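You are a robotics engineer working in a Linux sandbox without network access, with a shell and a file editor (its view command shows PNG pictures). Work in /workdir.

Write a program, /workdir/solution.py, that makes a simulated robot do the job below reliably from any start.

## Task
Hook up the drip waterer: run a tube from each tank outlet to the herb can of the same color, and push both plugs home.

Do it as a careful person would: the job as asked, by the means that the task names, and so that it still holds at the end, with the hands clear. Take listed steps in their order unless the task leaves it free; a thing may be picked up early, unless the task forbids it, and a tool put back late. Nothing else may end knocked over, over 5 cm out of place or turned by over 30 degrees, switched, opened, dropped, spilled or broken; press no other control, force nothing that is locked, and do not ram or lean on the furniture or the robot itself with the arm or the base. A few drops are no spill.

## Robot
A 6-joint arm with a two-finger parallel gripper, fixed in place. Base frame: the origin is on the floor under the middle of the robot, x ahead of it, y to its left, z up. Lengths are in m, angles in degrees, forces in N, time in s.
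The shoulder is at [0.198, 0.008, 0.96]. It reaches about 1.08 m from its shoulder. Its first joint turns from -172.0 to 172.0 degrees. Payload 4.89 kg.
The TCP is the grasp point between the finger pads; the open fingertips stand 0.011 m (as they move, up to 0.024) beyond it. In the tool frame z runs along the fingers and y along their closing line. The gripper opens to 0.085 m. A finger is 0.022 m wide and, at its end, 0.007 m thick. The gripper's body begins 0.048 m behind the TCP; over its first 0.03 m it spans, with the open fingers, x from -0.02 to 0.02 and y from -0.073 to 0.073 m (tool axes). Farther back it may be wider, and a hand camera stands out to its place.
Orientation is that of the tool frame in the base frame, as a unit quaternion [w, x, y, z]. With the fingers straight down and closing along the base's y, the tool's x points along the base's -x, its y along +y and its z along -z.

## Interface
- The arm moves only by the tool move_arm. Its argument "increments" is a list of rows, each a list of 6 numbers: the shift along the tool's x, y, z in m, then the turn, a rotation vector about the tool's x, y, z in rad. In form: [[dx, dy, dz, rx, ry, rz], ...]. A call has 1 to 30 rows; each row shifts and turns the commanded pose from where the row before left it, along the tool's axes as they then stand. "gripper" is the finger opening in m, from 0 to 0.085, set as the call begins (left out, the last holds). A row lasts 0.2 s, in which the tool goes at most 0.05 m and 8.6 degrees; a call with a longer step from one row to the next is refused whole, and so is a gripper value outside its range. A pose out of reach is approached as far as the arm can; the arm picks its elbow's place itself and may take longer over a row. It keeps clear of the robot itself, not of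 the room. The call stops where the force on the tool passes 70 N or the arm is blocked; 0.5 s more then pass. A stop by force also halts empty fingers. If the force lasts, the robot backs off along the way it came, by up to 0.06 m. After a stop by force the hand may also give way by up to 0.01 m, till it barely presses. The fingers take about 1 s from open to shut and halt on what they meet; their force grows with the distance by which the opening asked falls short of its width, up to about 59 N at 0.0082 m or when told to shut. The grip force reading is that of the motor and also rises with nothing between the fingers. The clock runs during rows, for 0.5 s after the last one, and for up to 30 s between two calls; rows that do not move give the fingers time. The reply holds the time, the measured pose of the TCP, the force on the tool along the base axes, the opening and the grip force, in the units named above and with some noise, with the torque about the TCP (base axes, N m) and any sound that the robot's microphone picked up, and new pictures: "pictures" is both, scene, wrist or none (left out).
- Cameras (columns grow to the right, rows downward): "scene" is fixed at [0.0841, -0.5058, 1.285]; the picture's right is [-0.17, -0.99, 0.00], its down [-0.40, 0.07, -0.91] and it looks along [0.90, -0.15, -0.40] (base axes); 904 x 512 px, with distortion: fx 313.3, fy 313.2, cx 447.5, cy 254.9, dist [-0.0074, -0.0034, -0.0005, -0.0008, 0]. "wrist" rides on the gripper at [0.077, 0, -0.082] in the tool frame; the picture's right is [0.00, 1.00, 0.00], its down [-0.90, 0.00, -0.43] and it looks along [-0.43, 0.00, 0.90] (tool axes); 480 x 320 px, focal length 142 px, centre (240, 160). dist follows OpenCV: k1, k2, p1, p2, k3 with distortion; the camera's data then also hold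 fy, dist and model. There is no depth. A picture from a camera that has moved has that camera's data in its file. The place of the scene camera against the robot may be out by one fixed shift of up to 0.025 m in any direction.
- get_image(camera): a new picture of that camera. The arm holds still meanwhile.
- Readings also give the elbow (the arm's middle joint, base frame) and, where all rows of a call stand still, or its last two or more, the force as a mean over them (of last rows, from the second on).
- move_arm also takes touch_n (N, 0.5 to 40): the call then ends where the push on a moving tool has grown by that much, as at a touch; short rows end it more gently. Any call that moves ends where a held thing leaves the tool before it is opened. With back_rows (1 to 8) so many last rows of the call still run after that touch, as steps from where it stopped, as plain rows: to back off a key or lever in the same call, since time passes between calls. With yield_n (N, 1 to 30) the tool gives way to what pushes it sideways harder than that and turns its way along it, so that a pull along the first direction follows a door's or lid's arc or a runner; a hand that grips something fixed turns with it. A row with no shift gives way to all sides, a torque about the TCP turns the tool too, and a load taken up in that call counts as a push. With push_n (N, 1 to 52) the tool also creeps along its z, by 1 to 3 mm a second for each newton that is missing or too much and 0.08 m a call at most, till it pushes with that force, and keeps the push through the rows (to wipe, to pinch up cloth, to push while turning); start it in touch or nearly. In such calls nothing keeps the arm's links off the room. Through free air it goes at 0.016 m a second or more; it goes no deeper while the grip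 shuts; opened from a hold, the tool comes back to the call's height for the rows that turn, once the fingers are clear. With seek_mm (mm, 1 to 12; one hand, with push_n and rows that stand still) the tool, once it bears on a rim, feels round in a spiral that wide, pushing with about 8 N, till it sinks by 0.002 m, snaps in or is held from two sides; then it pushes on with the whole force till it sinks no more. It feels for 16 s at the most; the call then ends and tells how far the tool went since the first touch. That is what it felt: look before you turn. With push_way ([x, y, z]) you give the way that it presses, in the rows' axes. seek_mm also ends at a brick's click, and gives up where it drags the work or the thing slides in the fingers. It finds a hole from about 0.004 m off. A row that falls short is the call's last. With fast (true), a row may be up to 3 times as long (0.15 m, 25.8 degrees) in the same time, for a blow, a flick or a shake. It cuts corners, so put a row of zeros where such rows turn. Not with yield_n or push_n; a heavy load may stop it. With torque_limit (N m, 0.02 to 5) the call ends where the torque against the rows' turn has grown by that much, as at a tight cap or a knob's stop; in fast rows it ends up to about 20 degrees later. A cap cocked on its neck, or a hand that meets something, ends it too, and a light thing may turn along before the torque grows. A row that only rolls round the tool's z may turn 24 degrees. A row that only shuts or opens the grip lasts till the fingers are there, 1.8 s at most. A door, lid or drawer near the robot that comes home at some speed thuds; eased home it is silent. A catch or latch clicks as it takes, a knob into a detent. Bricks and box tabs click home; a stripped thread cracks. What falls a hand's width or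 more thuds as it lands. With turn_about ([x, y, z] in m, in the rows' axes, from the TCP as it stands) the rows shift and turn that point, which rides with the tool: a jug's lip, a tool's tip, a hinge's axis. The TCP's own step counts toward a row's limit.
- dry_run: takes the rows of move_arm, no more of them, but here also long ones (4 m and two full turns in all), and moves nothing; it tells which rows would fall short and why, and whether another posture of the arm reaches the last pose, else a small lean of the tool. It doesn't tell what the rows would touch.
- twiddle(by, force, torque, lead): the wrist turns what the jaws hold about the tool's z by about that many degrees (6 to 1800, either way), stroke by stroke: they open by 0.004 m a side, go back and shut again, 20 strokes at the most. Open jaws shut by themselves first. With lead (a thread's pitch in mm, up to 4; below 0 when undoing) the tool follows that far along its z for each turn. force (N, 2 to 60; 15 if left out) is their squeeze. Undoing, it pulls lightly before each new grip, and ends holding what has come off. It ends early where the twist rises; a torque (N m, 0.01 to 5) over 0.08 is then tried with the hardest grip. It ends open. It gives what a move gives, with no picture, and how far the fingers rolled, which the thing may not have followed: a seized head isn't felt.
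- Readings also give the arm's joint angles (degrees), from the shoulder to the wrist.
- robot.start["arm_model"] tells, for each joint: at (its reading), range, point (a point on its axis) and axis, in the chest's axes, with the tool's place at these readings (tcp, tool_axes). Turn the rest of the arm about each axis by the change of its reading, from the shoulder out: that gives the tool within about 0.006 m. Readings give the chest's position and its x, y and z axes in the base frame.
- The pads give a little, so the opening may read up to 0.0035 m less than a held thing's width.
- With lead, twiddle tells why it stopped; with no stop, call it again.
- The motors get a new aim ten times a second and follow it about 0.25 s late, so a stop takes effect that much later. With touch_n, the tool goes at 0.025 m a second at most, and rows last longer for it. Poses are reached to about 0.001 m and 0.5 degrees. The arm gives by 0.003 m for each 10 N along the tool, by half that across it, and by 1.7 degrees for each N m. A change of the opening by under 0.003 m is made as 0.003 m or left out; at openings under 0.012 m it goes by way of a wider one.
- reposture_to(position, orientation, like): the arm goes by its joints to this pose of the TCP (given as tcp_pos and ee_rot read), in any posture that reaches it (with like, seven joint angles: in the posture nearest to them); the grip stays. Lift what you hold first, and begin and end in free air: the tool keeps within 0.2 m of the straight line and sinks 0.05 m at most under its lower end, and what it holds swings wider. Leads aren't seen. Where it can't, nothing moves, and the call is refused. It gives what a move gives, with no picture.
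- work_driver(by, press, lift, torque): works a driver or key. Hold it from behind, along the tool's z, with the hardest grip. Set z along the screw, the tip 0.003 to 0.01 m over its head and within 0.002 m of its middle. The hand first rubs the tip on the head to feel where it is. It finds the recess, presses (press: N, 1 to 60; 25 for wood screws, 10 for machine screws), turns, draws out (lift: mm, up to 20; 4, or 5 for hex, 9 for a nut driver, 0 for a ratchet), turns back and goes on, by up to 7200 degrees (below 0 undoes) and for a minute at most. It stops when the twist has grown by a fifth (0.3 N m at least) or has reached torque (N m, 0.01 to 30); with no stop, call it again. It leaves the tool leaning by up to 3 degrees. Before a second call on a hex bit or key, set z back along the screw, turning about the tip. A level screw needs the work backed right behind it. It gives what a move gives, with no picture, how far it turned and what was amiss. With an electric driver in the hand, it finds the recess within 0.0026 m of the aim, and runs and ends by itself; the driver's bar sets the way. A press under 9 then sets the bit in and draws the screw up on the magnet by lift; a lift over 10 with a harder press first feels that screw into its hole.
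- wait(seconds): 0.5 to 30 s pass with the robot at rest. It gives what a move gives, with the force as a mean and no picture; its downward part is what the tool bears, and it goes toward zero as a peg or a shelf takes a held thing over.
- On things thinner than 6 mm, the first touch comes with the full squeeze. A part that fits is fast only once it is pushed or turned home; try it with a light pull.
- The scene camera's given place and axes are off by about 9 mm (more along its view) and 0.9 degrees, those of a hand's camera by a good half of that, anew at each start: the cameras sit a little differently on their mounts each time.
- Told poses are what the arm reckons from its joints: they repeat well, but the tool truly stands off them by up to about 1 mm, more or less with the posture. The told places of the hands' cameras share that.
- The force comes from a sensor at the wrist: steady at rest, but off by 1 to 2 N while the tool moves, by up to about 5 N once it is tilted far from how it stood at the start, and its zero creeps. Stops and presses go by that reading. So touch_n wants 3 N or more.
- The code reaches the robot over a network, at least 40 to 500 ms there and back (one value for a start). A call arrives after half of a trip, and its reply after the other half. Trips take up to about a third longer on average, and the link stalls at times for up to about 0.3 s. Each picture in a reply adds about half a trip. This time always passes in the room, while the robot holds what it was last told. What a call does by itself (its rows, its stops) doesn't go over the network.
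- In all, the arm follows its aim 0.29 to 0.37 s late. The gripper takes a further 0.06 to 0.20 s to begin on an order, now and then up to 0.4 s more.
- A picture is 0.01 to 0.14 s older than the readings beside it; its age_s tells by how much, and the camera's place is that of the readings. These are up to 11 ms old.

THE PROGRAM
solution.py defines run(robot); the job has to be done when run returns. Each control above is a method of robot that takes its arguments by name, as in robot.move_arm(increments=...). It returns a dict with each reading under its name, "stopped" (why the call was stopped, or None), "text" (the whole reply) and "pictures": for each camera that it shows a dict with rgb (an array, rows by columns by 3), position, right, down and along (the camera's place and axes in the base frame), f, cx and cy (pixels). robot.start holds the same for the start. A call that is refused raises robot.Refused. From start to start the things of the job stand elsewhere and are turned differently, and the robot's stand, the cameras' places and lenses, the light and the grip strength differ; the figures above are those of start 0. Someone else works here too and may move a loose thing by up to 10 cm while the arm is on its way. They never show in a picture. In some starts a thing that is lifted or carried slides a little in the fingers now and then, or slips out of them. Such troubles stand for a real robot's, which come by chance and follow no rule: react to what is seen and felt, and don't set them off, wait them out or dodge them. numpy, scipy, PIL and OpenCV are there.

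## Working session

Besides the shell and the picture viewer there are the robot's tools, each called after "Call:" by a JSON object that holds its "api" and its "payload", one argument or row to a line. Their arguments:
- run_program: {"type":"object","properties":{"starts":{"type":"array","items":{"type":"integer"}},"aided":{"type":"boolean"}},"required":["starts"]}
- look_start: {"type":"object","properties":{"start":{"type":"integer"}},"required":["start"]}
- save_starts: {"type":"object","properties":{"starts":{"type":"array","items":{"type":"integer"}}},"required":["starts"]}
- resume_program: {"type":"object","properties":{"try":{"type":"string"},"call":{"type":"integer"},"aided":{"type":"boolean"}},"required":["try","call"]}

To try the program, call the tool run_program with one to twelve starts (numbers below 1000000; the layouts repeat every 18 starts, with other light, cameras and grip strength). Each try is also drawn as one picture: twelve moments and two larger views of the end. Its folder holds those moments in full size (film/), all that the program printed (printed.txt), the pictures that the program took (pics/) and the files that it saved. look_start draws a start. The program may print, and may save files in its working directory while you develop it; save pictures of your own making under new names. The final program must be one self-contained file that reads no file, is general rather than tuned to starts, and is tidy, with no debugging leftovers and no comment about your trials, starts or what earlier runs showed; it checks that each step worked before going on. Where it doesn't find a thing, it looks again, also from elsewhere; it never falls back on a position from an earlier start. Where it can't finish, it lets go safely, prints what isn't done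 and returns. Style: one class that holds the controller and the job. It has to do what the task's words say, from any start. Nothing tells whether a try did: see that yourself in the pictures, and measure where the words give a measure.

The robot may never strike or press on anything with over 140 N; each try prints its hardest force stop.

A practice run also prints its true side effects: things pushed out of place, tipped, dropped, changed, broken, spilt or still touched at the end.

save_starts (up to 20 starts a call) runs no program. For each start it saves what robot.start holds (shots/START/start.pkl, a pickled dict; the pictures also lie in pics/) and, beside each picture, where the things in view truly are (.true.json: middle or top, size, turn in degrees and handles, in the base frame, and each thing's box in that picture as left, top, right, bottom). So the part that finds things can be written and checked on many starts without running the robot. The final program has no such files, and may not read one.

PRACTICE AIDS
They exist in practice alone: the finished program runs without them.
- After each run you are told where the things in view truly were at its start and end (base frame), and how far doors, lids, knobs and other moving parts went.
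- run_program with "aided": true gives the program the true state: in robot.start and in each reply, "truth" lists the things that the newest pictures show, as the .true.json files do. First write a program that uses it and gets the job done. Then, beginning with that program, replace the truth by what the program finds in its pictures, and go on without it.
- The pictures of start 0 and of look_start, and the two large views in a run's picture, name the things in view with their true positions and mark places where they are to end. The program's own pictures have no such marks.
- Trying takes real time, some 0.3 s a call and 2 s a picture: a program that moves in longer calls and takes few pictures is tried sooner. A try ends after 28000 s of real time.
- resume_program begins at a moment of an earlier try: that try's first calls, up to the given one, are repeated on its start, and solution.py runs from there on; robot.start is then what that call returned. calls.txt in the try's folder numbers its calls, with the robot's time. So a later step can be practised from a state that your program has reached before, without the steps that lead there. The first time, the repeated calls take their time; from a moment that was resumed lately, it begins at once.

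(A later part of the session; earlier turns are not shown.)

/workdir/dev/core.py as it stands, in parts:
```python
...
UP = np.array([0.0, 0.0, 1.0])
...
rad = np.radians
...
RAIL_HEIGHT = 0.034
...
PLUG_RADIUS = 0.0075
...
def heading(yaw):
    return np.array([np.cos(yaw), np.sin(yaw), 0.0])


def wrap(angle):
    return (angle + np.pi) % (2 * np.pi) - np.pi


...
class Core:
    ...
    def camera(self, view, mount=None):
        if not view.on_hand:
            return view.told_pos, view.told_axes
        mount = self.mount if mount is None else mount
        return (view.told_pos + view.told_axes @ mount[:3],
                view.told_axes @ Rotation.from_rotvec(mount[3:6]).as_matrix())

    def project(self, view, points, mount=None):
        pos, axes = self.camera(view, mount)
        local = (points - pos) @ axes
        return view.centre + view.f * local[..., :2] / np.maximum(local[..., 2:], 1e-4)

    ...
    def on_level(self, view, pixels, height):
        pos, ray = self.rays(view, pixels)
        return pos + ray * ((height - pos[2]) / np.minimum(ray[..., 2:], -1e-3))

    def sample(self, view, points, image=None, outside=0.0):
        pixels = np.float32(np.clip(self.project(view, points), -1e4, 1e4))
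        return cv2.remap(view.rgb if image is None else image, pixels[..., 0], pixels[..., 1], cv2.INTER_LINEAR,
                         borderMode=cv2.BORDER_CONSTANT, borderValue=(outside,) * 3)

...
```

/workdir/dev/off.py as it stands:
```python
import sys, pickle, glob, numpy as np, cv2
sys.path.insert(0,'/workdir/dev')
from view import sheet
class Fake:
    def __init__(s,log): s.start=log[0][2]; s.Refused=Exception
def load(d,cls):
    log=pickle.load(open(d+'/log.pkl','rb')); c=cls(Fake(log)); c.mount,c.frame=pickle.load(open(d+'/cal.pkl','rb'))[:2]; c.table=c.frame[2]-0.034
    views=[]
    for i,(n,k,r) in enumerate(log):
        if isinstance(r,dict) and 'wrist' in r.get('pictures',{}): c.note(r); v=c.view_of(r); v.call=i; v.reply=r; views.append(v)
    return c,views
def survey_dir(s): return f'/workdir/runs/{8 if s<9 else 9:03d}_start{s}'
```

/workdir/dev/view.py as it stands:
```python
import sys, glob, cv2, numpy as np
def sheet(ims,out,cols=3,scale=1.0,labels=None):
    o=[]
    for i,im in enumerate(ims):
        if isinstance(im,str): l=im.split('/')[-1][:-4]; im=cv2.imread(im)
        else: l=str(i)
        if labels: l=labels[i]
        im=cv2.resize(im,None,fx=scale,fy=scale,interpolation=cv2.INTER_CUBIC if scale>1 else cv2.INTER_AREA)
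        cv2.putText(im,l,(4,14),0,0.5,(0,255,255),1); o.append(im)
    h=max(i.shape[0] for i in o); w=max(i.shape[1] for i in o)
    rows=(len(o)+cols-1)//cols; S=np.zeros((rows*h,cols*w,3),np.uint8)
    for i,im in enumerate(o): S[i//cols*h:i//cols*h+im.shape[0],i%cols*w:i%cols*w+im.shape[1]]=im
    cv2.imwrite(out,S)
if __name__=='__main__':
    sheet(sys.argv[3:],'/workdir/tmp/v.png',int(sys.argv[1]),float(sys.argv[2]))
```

View /workdir/tmp/v.png

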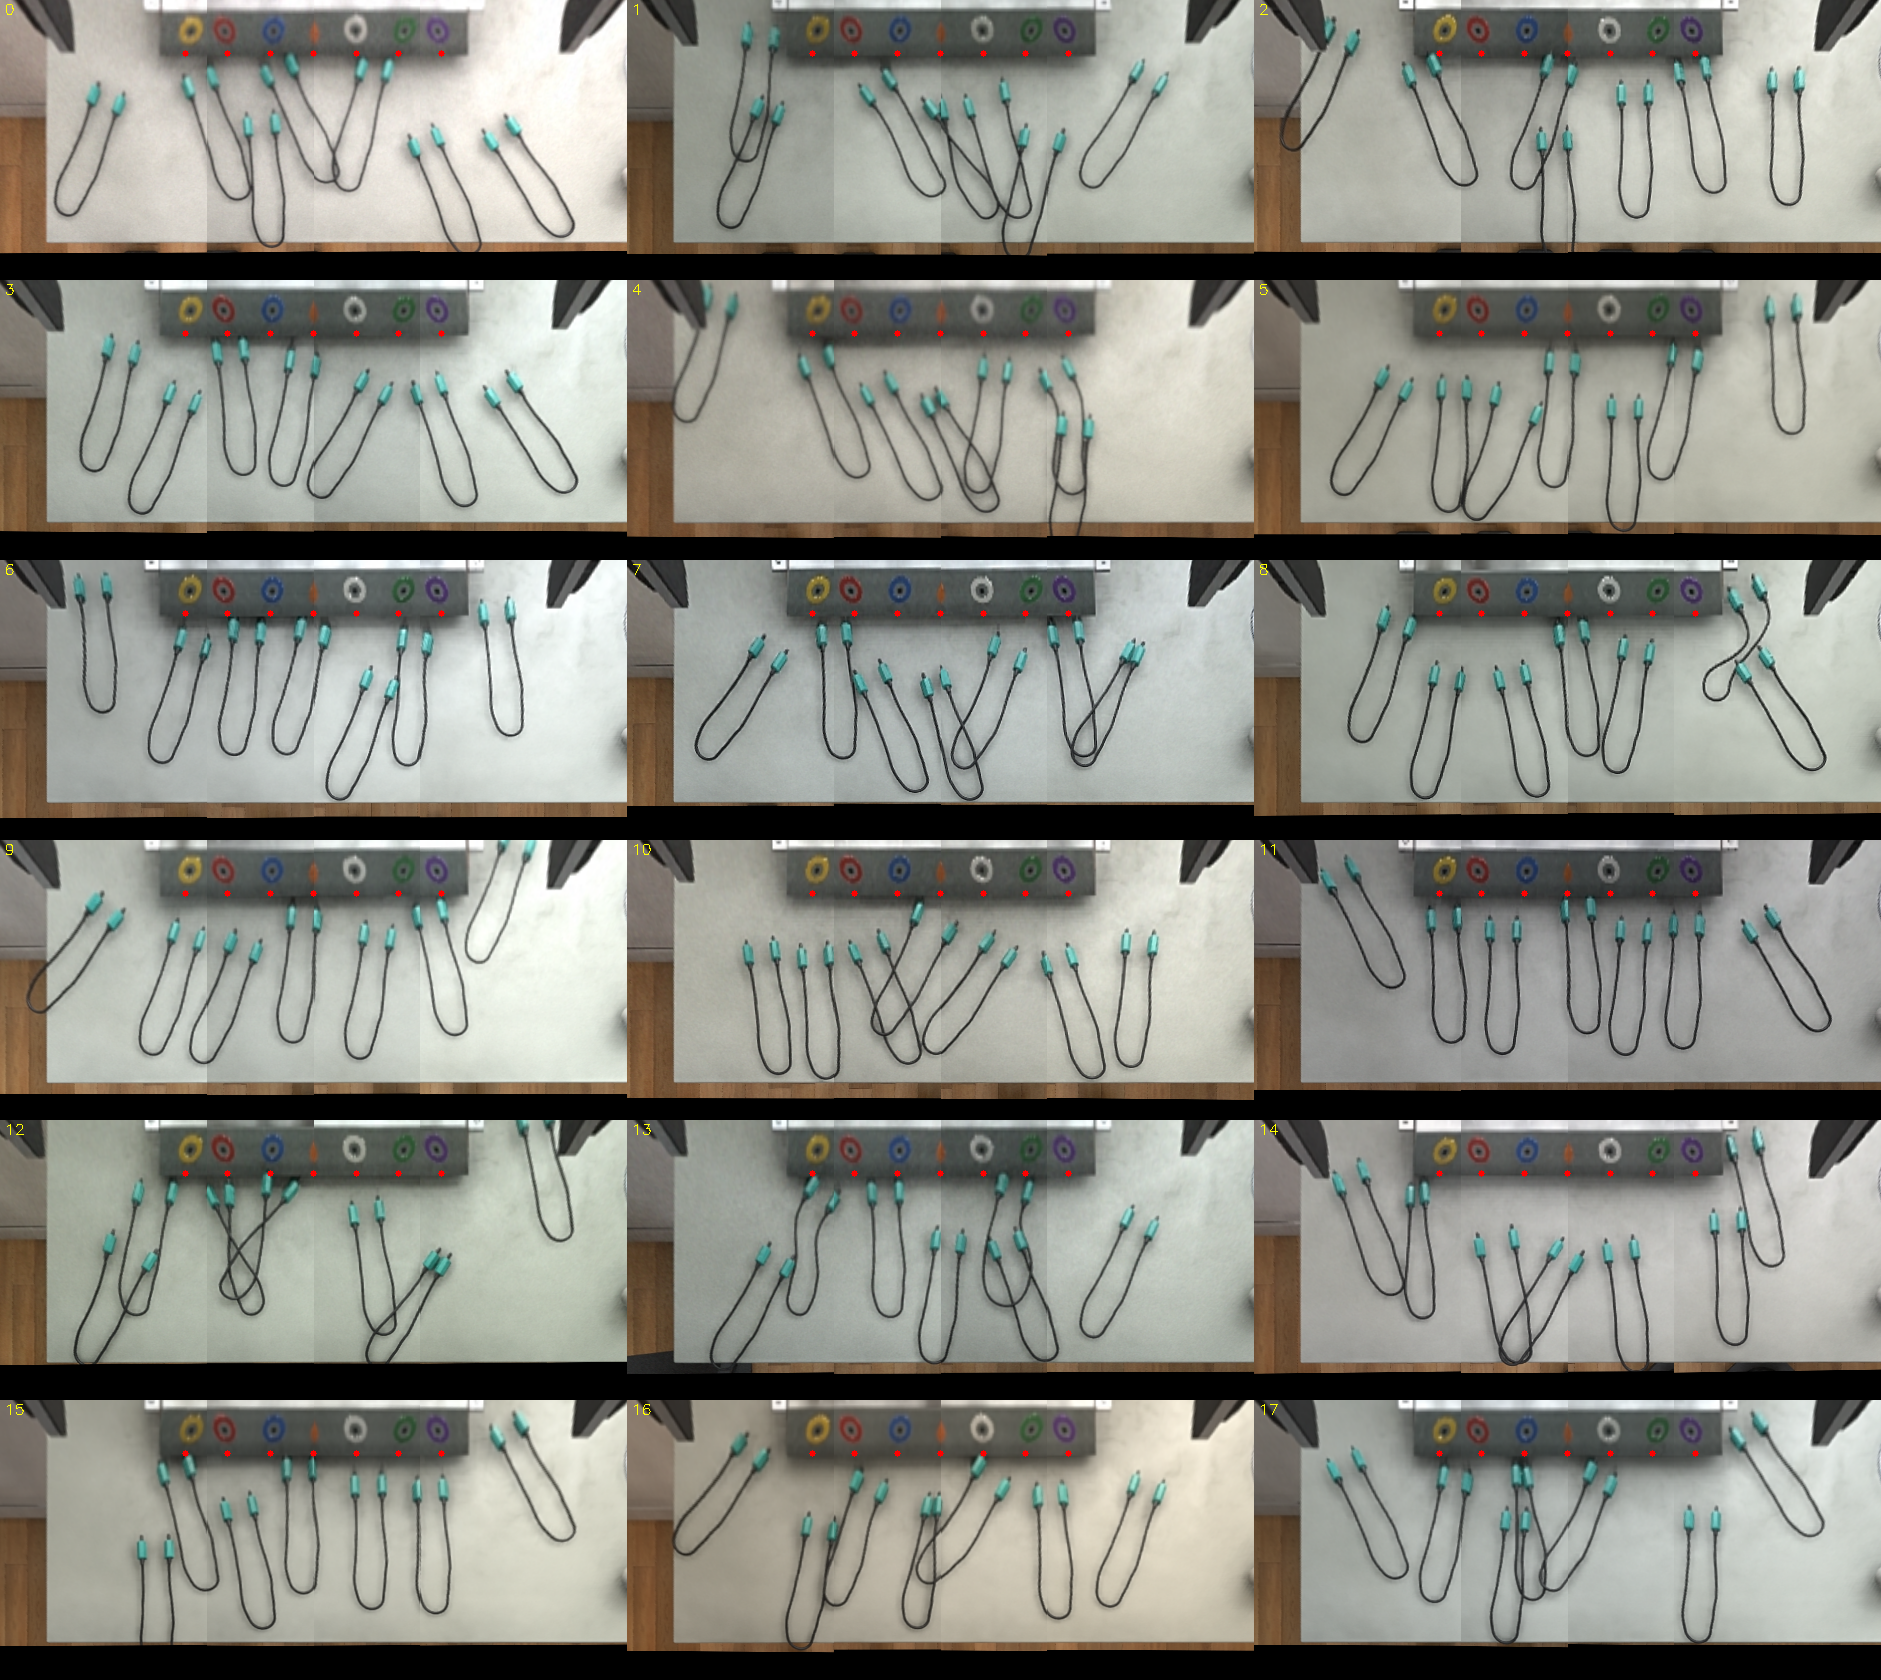

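```bash
cd /workdir
cat > dev/see.py <<'E'
from core import *

CELL = 0.0015
BODY_HALF = 0.012
TAIL = 0.021
TUBE_LENGTH = 0.335
RAIL_HALF = 0.232


class See(Core):
    def spot(self, ahead, right, up):
        yaw = self.frame[3]
        ahead, right, up = (np.asarray(v, float)[..., None] for v in (ahead, right, up))
        return self.frame[:3] + ahead * heading(yaw) + right * heading(yaw - np.pi / 2) + (up - RAIL_HEIGHT) * UP

    def local(self, points):
        yaw = self.frame[3]
        return (points - self.frame[:3]) @ np.column_stack([heading(yaw), heading(yaw - np.pi / 2), UP]) + RAIL_HEIGHT * UP

    def balanced(self, view):
        ahead, right = np.meshgrid(np.arange(-0.26, -0.02, 0.01), np.arange(-0.36, 0.37, 0.01))
        seen = self.sample(view, self.spot(ahead, right, 0)).reshape(-1, 3)
        seen = seen[seen.min(1) > 0.6 * np.percentile(seen.min(1), 98)]
        white = np.median(seen, 0)
        return view.rgb * np.float32(white.mean() / white), white.mean()

    def layers(self, view):
        if not hasattr(view, "teal"):
            rgb, white = self.balanced(view)
            red, green, blue = np.moveaxis(cv2.GaussianBlur(rgb, (0, 0), 0.5), -1, 0)
            chroma = np.minimum(green, blue) - red - 1.2 * np.abs(green - blue)
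            view.teal = np.float32(np.clip(chroma / (0.26 * np.maximum(green, 0.55 * white)) - 0.15, 0, 1))
            view.shade = np.float32(rgb.max(-1) / white)
        return view

    def table_map(self, view, height):
        ahead, right = np.meshgrid(np.arange(-0.36, 0.16, CELL), np.arange(-0.5, 0.5, CELL), indexing="ij")
        grid = self.spot(ahead, right, height)
        self.layers(view)
        shade = self.sample(view, grid, view.shade, outside=1.0)
        ground = cv2.morphologyEx(cv2.GaussianBlur(shade, (0, 0), 1.0), cv2.MORPH_CLOSE, np.ones((13, 13), np.uint8))
        ground = cv2.GaussianBlur(ground, (0, 0), 2.0)
        dark = np.clip((1 - shade / np.maximum(ground, 0.2)) / 0.6, 0, 1)
        pixels = self.project(view, grid)
        visible = self.sample(view, grid, self.unblocked(view)) > 0.99
        pos, axes = self.camera(view)
        sharp = visible * ((pos[2] - self.table) / np.sum((grid - pos) ** 2, -1)) ** 3
        return Rec(dark=np.float32(dark), teal=self.sample(view, grid, view.teal), visible=visible, sharp=sharp,
                   ahead=ahead, right=right, view=view, height=height)

    def unblocked(self, view):
        free = np.ones(view.shade.shape, np.float32)
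        hand = np.uint8(view.shade < 0.42)
        hand[:170] = 0
        hand = cv2.morphologyEx(hand, cv2.MORPH_OPEN, np.ones((7, 7), np.uint8))
        _, labels = cv2.connectedComponents(hand)
        touching = np.unique(labels[-1])
        free[np.isin(labels, touching[touching > 0])] = 0
        return cv2.erode(free, np.ones((5, 5), np.uint8))

    @staticmethod
    def read(layer, places):
        index = np.float32((places - [-0.36, -0.5]) / CELL)
        return ndimage.map_coordinates(layer, np.moveaxis(index, -1, 0), order=1, mode="nearest")

    def find_plugs(self, views):
        maps = [self.table_map(view, PLUG_RADIUS) for view in views]
        weight = sum(m.sharp for m in maps) + 1e-9
        teal = sum(m.teal * m.sharp for m in maps) / weight
        dark = sum(m.dark * m.sharp for m in maps) / weight
        ahead, right = maps[0].ahead, maps[0].right
        on_table = (ahead < -0.006) | (np.abs(right) > RAIL_HALF + 0.005)
        core = (cv2.blur(teal, (5, 5)) > 0.6) & on_table & (np.abs(right) < 0.46)
        centres = np.stack([ahead[core], right[core]], -1)
        turns = rad(np.arange(0, 360, 6))
        along = np.stack([np.cos(turns), np.sin(turns)], -1)
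        across = along[:, ::-1] * [-1, 1]
        def mean(layer, lengthwise, sideways):
            offsets = [u * along + v * across for u in lengthwise for v in sideways]
            return np.mean([self.read(layer, centres[:, None] + o) for o in offsets], 0)
        score = (mean(teal, (-0.009, -0.003, 0.003, 0.009), (-0.005, 0, 0.005))
                 + 0.35 * mean(dark, (-0.016, -0.019), (-0.002, 0.002)) + 0.25 * mean(dark, (-0.024, -0.029, -0.034), (0,))
                 + 0.15 * mean(dark, (0.018,), (0,)) - 0.1 * mean(dark, (0.028, 0.033), (0,))
                 - 0.15 * mean(teal, (-0.006, 0.006), (-0.012, 0.012)) - 0.3 * mean(teal, (-0.017, 0.019), (-0.004, 0.004)))
        plugs = []
        while score.size and score.max() > 0.85:
            i, k = np.unravel_index(np.argmax(score), score.shape)
            plugs.append(Rec(at=centres[i], turn=wrap(turns[k]), score=score[i, k]))
            for reach in (-0.005, 0, 0.005):
                offset = centres[:, None] + reach * along - centres[i]
                score[np.hypot(np.maximum(np.abs(offset @ along[k]) - 0.006, 0), offset @ across[k]) < 0.0115] = 0
        return plugs

    def follow(self, chart, start, way, ends):
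        step = 0.004
        bends = rad(np.array([0, -4, 4, -9, 9, -15, 15, -24, 24]))
        place, course, cost = start[None], np.array([way]), np.zeros(1)
        history, best = [], {}
        for n in range(1, int((TUBE_LENGTH + 0.07) / step)):
            parent = np.repeat(np.arange(len(cost)), len(bends))
            bend = np.tile(bends, len(cost))
            course = course[parent] + bend
            place = place[parent] + step * np.stack([np.cos(course), np.sin(course)], -1)
            cost = cost[parent] + self.read(chart, place) * min(n / 4, 1) + (bend / rad(22)) ** 2
            order = np.argsort(cost)[:2500]
            cells = np.round(place[order] / 0.0015) @ [1e6, 1e3] + np.round(course[order] / rad(7)) % 360
            keep = order[np.sort(np.unique(cells, return_index=True)[1])[:500]]
            place, course, cost = place[keep], course[keep], cost[keep]
            history.append((place, parent[keep]))
            for name, (end, inward, length) in ends.items():
                if n * step > length - 0.07:
                    total = (cost + (np.linalg.norm(place - end, axis=1) / 0.004) ** 2 + (wrap(course - inward) / rad(25)) ** 2
                             + ((n * step - length) / 0.015) ** 2)
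                    i = np.argmin(total)
                    if total[i] < best.get(name, (60,))[0]:
                        best[name] = (total[i], n, i)
        routes = {}
        for name, (total, n, i) in best.items():
            path = []
            for places, parents in history[n - 1::-1]:
                path.append(places[i])
                i = parents[i]
            routes[name] = (total, np.array([start] + path[::-1]))
        return routes

    def pair_up(self, views, plugs):
        count = len(plugs)
        costs, weights = np.zeros((count, count)), np.zeros((count, count))
        routes = {}
        for view in views:
            m = self.table_map(view, 0.004)
            chart = np.where(m.visible, np.minimum(2.5 * (1 - m.dark) ** 2, 2.5 - 2.0 * m.teal), 0.5)
            ends, sharp = {}, []
            for i, plug in enumerate(plugs):
                back = -np.array([np.cos(plug.turn), np.sin(plug.turn)])
                tail = self.spot(*(plug.at + TAIL * back), getattr(plug, "up", PLUG_RADIUS))
                end = self.local(self.on_level(view, self.project(view, tail), self.table + 0.004))[:2]
                ends[i] = (end, plug.turn, TUBE_LENGTH)
                sharp.append(self.read(m.sharp, plug.at + 0.08 * back))
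            for i, plug in enumerate(plugs):
                others = {j: e for j, e in ends.items() if j != i}
                found = self.follow(chart, ends[i][0], plug.turn + np.pi, others)
                for j in others:
                    weight = np.sqrt(min(sharp[i], sharp[j])) + 1e-6
                    total, path = found.get(j, (60, None))
                    costs[i, j] += weight * total
                    weights[i, j] += weight
                    if path is not None and weight / (total + 10) > routes.get((i, j), (0,))[0]:
                        routes[i, j] = (weight / (total + 10), path)
        costs = costs / np.maximum(weights, 1e-9)
        costs = np.minimum(costs, costs.T)
        return costs, routes

    @staticmethod
    def cheapest_pairs(costs, alone=27):
        known = {(): (0.0, [])}
        def solve(left):
            if left not in known:
                first, rest = left[0], left[1:]
                total, pairs = solve(rest)
                options = [(total + alone, pairs)]
                for j in rest:
                    if costs[first, j] < 2 * alone:
                        total, pairs = solve(tuple(k for k in rest if k != j))
                        options.append((total + costs[first, j], pairs + [(first, j)]))
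                known[left] = min(options)
            return known[left]
        return solve(tuple(range(len(costs))))
E
cat > tmp/tr.py <<'E'
import sys,time; sys.path.insert(0,'/workdir/dev')
from off import *
from see import *
ims=[]
for s in range(18):
    c,V=load(survey_dir(s),See); V=V[-5:-1]
    t=time.time(); P=c.find_plugs(V); t1=time.time()
    costs,routes=c.pair_up(V,P); tot,pairs=c.cheapest_pairs(costs)
    marg=[]
    for i,j in pairs:
        k=costs.copy(); k[i,j]=k[j,i]=99; marg.append(c.cheapest_pairs(k)[0]-tot)
    print(s,len(P),'minscore %.2f'%min(p.score for p in P),len(pairs),np.round([costs[p] for p in pairs]),np.round(marg),[len(routes[p][1])-1 for p in pairs if p in routes],'%.1f %.1f'%(t1-t,time.time()-t1))
    M=[c.table_map(v,.005) for v in V]; w=sum(m.sharp for m in M)+1e-9
    im=sum(c.sample(m.view,c.spot(m.ahead,m.right,.005))*m.sharp[...,None] for m in M)/w[...,None]; im=np.uint8(im[...,::-1]).copy()
    px=lambda p:np.int32(np.round((np.asarray(p)-[-.36,-.5])/CELL*16))[...,::-1]
    for k,p in enumerate(pairs):
        if p in routes: cv2.polylines(im,[px(routes[p][1])],False,[(0,0,255),(0,255,0),(255,0,0),(0,255,255),(255,0,255),(255,255,0),(0,128,255)][k%7],1,cv2.LINE_AA,4)
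    for p in P:
        d=np.array([np.cos(p.turn),np.sin(p.turn)]); cv2.line(im,px(p.at),px(p.at+.022*d),(0,0,255),1,cv2.LINE_AA,4)
    ims.append(im[::-1][40:330,20:-20].copy())
sheet(ims,'/workdir/tmp/v.png',3)
E
python3 tmp/tr.py
```

```text
Traceback (most recent call last):
  File "/workdir/tmp/tr.py", line 8, in <module>
    costs,routes=c.pair_up(V,P); tot,pairs=c.cheapest_pairs(costs)
                 ~~~~~~~~~^^^^^
  File "/workdir/dev/see.py", line 139, in pair_up
    sharp.append(self.read(m.sharp, plug.at + 0.08 * back))
                 ~~~~~~~~~^^^^^^^^^^^^^^^^^^^^^^^^^^^^^^^^
  File "/workdir/dev/see.py", line 64, in read
    return ndimage.map_coordinates(layer, np.moveaxis(index, -1, 0), order=1, mode="nearest")
           ~~~~~~~~~~~~~~~~~~~~~~~^^^^^^^^^^^^^^^^^^^^^^^^^^^^^^^^^^^^^^^^^^^^^^^^^^^^^^^^^^^
RuntimeError: input and output rank must be > 0
```

View /workdir/tmp/v.png

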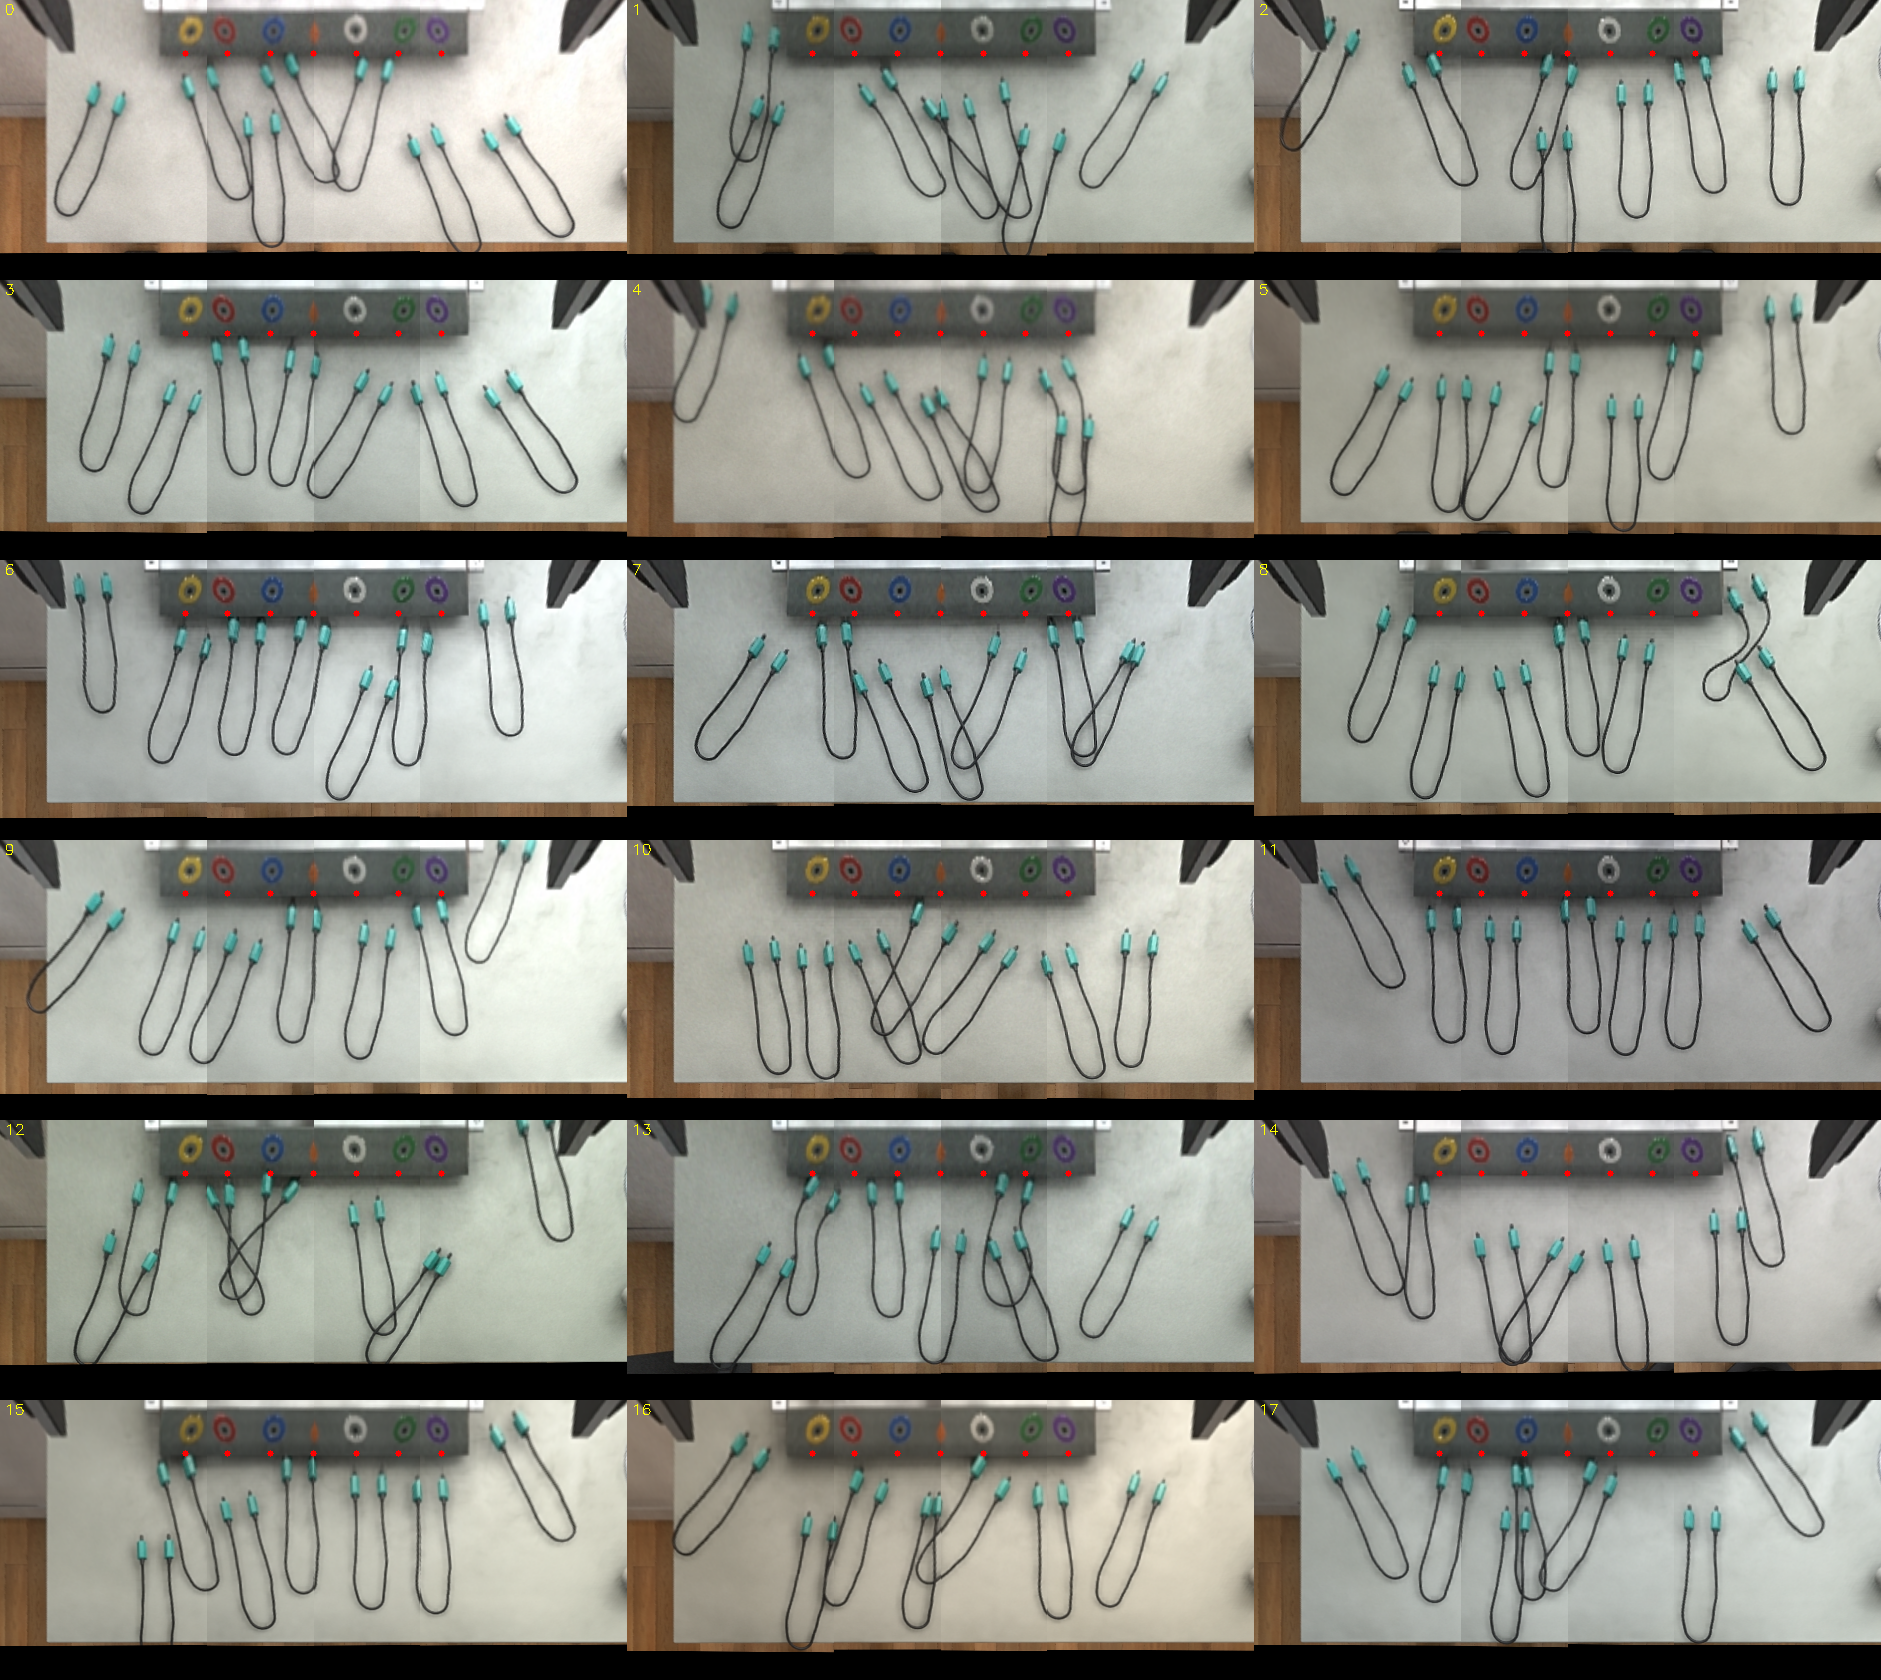

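```bash
cd /workdir && ls && cat dev/core.py
```

```text
dev
pics
runs
shots
solution.py
start0
tmp
from types import SimpleNamespace as Rec

import cv2
import numpy as np
from scipy import ndimage
from scipy.optimize import least_squares
from scipy.spatial.transform import Rotation

UP = np.array([0.0, 0.0, 1.0])
STILL = [0.0] * 6
rad = np.radians

SOCKETS = 7
PITCH = 0.064
RAIL_HEIGHT = 0.034
TANK_RISE = 0.124
TANK_SETBACK = 0.100
RING_OUTER, RING_INNER, RING_HOLE = 0.0143, 0.0078, 0.003
PLUG_RADIUS = 0.0075


class Stuck(Exception):
    pass


def heading(yaw):
    return np.array([np.cos(yaw), np.sin(yaw), 0.0])


def wrap(angle):
    return (angle + np.pi) % (2 * np.pi) - np.pi


def tool_axes(yaw, tilt):
    ahead = heading(yaw)
    z = ahead * np.sin(tilt) - UP * np.cos(tilt)
    y = np.cross(UP, ahead)
    return np.column_stack([np.cross(y, z), y, z])


class Core:
    def __init__(self, robot):
        self.robot = robot
        self.mount = np.zeros(6)
        self.table = None
        self.frame = None
        self.note(robot.start)

    def note(self, reply):
        w, x, y, z = reply["ee_rot"]
        self.reply = reply
        self.pos = np.array(reply["tcp_pos"], float)
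        self.axes = Rotation.from_quat([x, y, z, w]).as_matrix()
        self.force = np.array(reply["force"], float)
        self.gap = reply["finger_gap"]
        return reply

    def rows_to(self, pos, axes, step=0.04, start=None):
        pos0, axes0 = start or (self.pos, self.axes)
        turn = Rotation.from_matrix(axes0.T @ axes).as_rotvec()
        shift = pos - pos0
        n = max(1, int(np.ceil(max(np.linalg.norm(shift) / step, np.linalg.norm(turn) / rad(8)))))
        return [np.r_[(axes0 @ Rotation.from_rotvec(turn * i / n).as_matrix()).T @ shift / n, turn / n].tolist()
                for i in range(n)]

    def move(self, pos, axes=None, step=0.04, rest=0, **options):
        axes = self.axes if axes is None else axes
        rows = self.rows_to(pos, axes, step) + [STILL] * rest
        pictures = options.pop("pictures", "none")
        while rows:
            part, rows = rows[:30], rows[30:]
            reply = self.note(self.robot.move_arm(increments=part, pictures="none" if rows else pictures, **options))
            if reply["stopped"]:
                break
        return reply

    def look_from(self, pos, axes, **options):
        reply = self.move(pos, axes, rest=2, pictures="wrist", **options)
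        return self.view_of(reply)

    def view_of(self, reply, camera="wrist"):
        p = reply["pictures"][camera]
        axes = Rotation.from_matrix(np.column_stack([p["right"], p["down"], p["along"]])).as_matrix()
        return Rec(rgb=np.float32(p["rgb"]), told_pos=np.array(p["position"], float), told_axes=axes, f=p["f"],
                   centre=np.array([p["cx"], p["cy"]]), on_hand=camera == "wrist",
                   tool_pos=self.pos, tool_axes=self.axes, gap=self.gap)

    def camera(self, view, mount=None):
        if not view.on_hand:
            return view.told_pos, view.told_axes
        mount = self.mount if mount is None else mount
        return (view.told_pos + view.told_axes @ mount[:3],
                view.told_axes @ Rotation.from_rotvec(mount[3:6]).as_matrix())

    def project(self, view, points, mount=None):
        pos, axes = self.camera(view, mount)
        local = (points - pos) @ axes
        return view.centre + view.f * local[..., :2] / np.maximum(local[..., 2:], 1e-4)

    def rays(self, view, pixels):
        pos, axes = self.camera(view)
        flat = (np.asarray(pixels, float) - view.centre) / view.f
        return pos, np.concatenate([flat, np.ones_like(flat[..., :1])], -1) @ axes.T

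    def on_level(self, view, pixels, height):
        pos, ray = self.rays(view, pixels)
        return pos + ray * ((height - pos[2]) / np.minimum(ray[..., 2:], -1e-3))

    def sample(self, view, points, image=None, outside=0.0):
        pixels = np.float32(np.clip(self.project(view, points), -1e4, 1e4))
        return cv2.remap(view.rgb if image is None else image, pixels[..., 0], pixels[..., 1], cv2.INTER_LINEAR,
                         borderMode=cv2.BORDER_CONSTANT, borderValue=(outside,) * 3)

    @staticmethod
    def teal(rgb):
        hue, sat, val = cv2.split(cv2.cvtColor(np.float32(rgb) / 255, cv2.COLOR_RGB2HSV))
        return (hue > 155) & (hue < 192) & (sat > 0.25) & (val > 0.2)

    def teal_spots(self, view, height):
        count, _, stats, middles = cv2.connectedComponentsWithStats(np.uint8(self.teal(view.rgb)))
        spots = self.on_level(view, middles[1:], height)
        pos, _ = self.camera(view)
        area = stats[1:, cv2.CC_STAT_AREA] * np.sum((spots - pos) ** 2, 1) / view.f ** 2
        keep = (stats[1:, cv2.CC_STAT_AREA] >= 4) & (area > 5e-5) & (area < 4e-3) & (np.hypot(*spots[:, :2].T) < 1.2)
        return spots[keep]

    @staticmethod
    def densest(spots, reach=0.33):
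        near = np.linalg.norm(spots[:, None] - spots[None], axis=2) < reach
        middle = spots[near[np.argmax(near.sum(1))]].mean(0)
        return spots[np.linalg.norm(spots - middle, axis=1) < reach + 0.05]

    def plug_level(self, views, middle):
        xs = np.arange(-0.4, 0.4, 0.004)
        grid = np.stack([*np.meshgrid(xs + middle[0], xs + middle[1]), np.zeros((len(xs),) * 2)], -1)
        masks = [np.float32(self.teal(v.rgb)) for v in views]
        levels = np.arange(middle[2] - 0.15, middle[2] + 0.15, 0.002)
        scores = []
        for level in levels:
            a, b = (self.sample(v, grid + level * UP, m) for v, m in zip(views, masks))
            scores.append((a * b).sum() / np.sqrt((a * a).sum() * (b * b).sum() + 1e-9))
        return levels[np.argmax(scores)], max(scores)

    def ring_candidates(self, view, middle, yaw, height):
        side, depth = np.meshgrid(np.arange(-0.42, 0.42, 0.002), np.arange(-0.08, 0.24, 0.002))
        grid = middle * [1, 1, 0] + height * UP + depth[..., None] * heading(yaw) + side[..., None] * heading(yaw + np.pi / 2)
        best = np.zeros(side.shape, np.float32)
        for facing in yaw + rad(np.array([-24, -8, 8, 24])):
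            left = heading(facing + np.pi / 2)
            def circle(radius, count):
                return np.stack([self.sample(view, grid + radius * (np.cos(a) * left + np.sin(a) * UP))
                                 for a in np.arange(count) * 2 * np.pi / count])
            paint = circle(0.011, 10)
            face = np.concatenate([circle(0.0175, 10), circle(0.0045, 4)])
            contrast = np.linalg.norm(paint.mean(0) - face.mean(0), axis=-1)
            spread = np.sqrt(paint.var(0).sum(-1) + face.var(0).sum(-1))
            best = np.maximum(best, contrast / (spread + 8))
        peaks = (best == ndimage.maximum_filter(best, 11)) & (best > 0.45)
        order = np.argsort(-best[peaks])[:40]
        return grid[peaks][order], best[peaks][order]

    def fit_row(self, points, weights, yaw):
        best = (0, None, None, 0)
        steps = np.arange(SOCKETS) - SOCKETS // 2
        for a in points:
            for b in points:
                apart = np.linalg.norm(b - a)
                n = round(apart / PITCH)
                facing = np.arctan2(*(b - a)[1::-1]) + np.pi / 2
                if not 2 <= n < SOCKETS or abs(apart / n - PITCH) > 0.004 or abs(wrap(facing - yaw)) > rad(50):
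                    continue
                for first in range(SOCKETS - n):
                    row = a + (steps - steps[first])[:, None] * (b - a) / n
                    miss = np.linalg.norm(row[:, None] - points[None], axis=2)
                    hit = miss.min(1) < 0.007
                    score = np.minimum(weights[miss.argmin(1)], 1.0)[hit].sum()
                    if score > best[0]:
                        best = (score, row.mean(0), facing, hit.sum())
        return best

    def sockets(self, frame=None):
        x, y, z, yaw, pitch, setback, rise = self.frame if frame is None else frame
        rail = np.array([x, y, z]) + (np.arange(SOCKETS) - SOCKETS // 2)[:, None] * pitch * heading(yaw - np.pi / 2)
        return np.concatenate([rail, rail + setback * heading(yaw) + rise * UP])

    def find_ring(self, view, guess, reach):
        cell = 0.0005
        half = int(0.0185 / cell)
        ticks = np.arange(-half - int(reach / cell), half + int(reach / cell) + 1) * cell
        right = heading(self.frame[3] - np.pi / 2)
        grid = guess + ticks[None, :, None] * right + ticks[:, None, None] * UP
        patch = self.sample(view, grid)
        radius = np.hypot(*np.mgrid[-half:half + 1, -half:half + 1]) * cell
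        window = np.float32((radius < half * cell) & (radius > RING_HOLE + 0.001))
        window /= window.sum()
        ring = np.clip((RING_OUTER - radius) / 0.0015 + 0.5, 0, 1) * np.clip((radius - RING_INNER) / 0.0015 + 0.5, 0, 1)
        ring -= (ring * window).sum()
        ring /= np.sqrt((ring ** 2 * window).sum())
        def slide(image, kernel):
            return cv2.filter2D(image, -1, np.float32(kernel))[half:-half, half:-half]
        match = (slide(patch, ring * window) ** 2).sum(-1)
        variance = (slide(patch ** 2, window) - slide(patch, window) ** 2).sum(-1)
        score = match / (variance + 20)
        i, j = np.unravel_index(np.argmax(score), score.shape)
        if min(i, j) == 0 or max(i, j) == len(score) - 1:
            return None
        def vertex(a, b, c):
            return 0.5 * (a - c) / (a - 2 * b + c)
        offset = np.array([vertex(*score[i, j - 1:j + 2]), vertex(*score[i - 1:i + 2, j])]) * cell
        place = grid[i + half, j + half] + offset[0] * right + offset[1] * UP
        cut = patch[i:i + 2 * half + 1, j:j + 2 * half + 1]
        return Rec(place=place, pixel=self.project(view, place), score=float(score[i, j]),
                   paint=np.median(cut[(radius > 0.009) & (radius < 0.013)], 0), face=np.median(cut[(radius > 0.016) & (window > 0)], 0))

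    def rings_in(self, view, reach):
        found = {}
        size = np.array(view.rgb.shape[1::-1])
        for index, guess in enumerate(self.sockets()):
            pixel = self.project(view, guess)
            if np.all(pixel > 12) and np.all(pixel < size - 12):
                ring = self.find_ring(view, guess, reach)
                if ring and ring.score > 0.55:
                    found[index] = ring
        return found

    def adjust(self, views, reach):
        seen = [self.rings_in(view, reach) for view in views]
        model = np.array([PITCH, TANK_SETBACK, TANK_RISE])
        def misses(x):
            places = self.sockets(x[6:])
            return np.concatenate([(self.project(view, places[list(rings)], x[:6]) - [r.pixel for r in rings.values()]).ravel()
                                   for view, rings in zip(views, seen) if rings])
        def cost(x):
            return np.r_[misses(x) / 0.3, x[:3] / 0.006, x[3:6] / 0.012, (x[10:] - model) / [0.001, 0.004, 0.004]]
        fit = least_squares(cost, np.r_[self.mount, self.frame], loss="soft_l1", x_scale=0.001)
        self.mount, self.frame = fit.x[:6], fit.x[6:]
        return seen, misses(fit.x)

    def spot(self, ahead, right, up):
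        yaw = self.frame[3]
        return self.frame[:3] + ahead * heading(yaw) + right * heading(yaw - np.pi / 2) + up * UP

    def survey(self):
        start = self.robot.start
        spots = np.concatenate([self.teal_spots(self.view_of(start, name), 0.75) for name in ("scene", "wrist")])
        middle = self.densest(spots).mean(0)
        yaw = np.arctan2(middle[1], middle[0])
        height = 1.1
        views = [self.look_from((middle + side * heading(yaw + np.pi / 2)) * [1, 1, 0] + height * UP, tool_axes(yaw, 0))
                 for side in (0.08, -0.08)]
        level, agreement = self.plug_level(views, middle)
        self.table = level - PLUG_RADIUS
        spots = self.densest(np.concatenate([self.teal_spots(v, level) for v in views]))
        middle = spots.mean(0)
        across = np.linalg.svd((spots - middle)[:, :2])[2][1]
        across = across * np.sign(across @ middle[:2])
        yaw = np.arctan2(across[1], across[0])
        self.say("level", level, agreement, middle, np.degrees(yaw), len(spots))
        view = self.look_from(middle - 0.06 * heading(yaw) + 0.21 * UP, tool_axes(yaw, rad(30)))
        points, weights = self.ring_candidates(view, middle, yaw, self.table + RAIL_HEIGHT)
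        score, centre, facing, hits = self.fit_row(points, weights, yaw)
        self.say("row", score, centre, np.degrees(facing), hits, np.round(weights[:12], 2))
        self.frame = np.r_[centre, facing, PITCH, TANK_SETBACK, TANK_RISE]
        views = [view]
        for ahead, right, up, turn, tilt in [(-0.10, 0.0, 0.12, 0, 30), (-0.07, -0.14, 0.09, -25, 20), (-0.03, -0.13, 0.17, 15, 0),
                                             (-0.01, -0.10, 0.16, -10, 35), (-0.01, 0.10, 0.16, 10, 35),
                                             (-0.03, 0.13, 0.17, -15, 0), (-0.07, 0.14, 0.09, 25, 20), (-0.05, 0.0, 0.06, 0, 5)]:
            views.append(self.look_from(self.spot(ahead, right, up), tool_axes(facing + rad(turn), rad(tilt))))
        for reach in (0.012, 0.006, 0.003):
            seen, misses = self.adjust(views, reach)
            self.say("adjust", [len(s) for s in seen], np.round(np.sqrt(np.mean(misses ** 2)), 3), np.round(self.mount * 1e3, 1), np.round(self.frame, 4))
        self.table = self.frame[2] - RAIL_HEIGHT
        return views, seen

    def say(self, *words):
        print(*words, file=open("out.txt", "a"))
```

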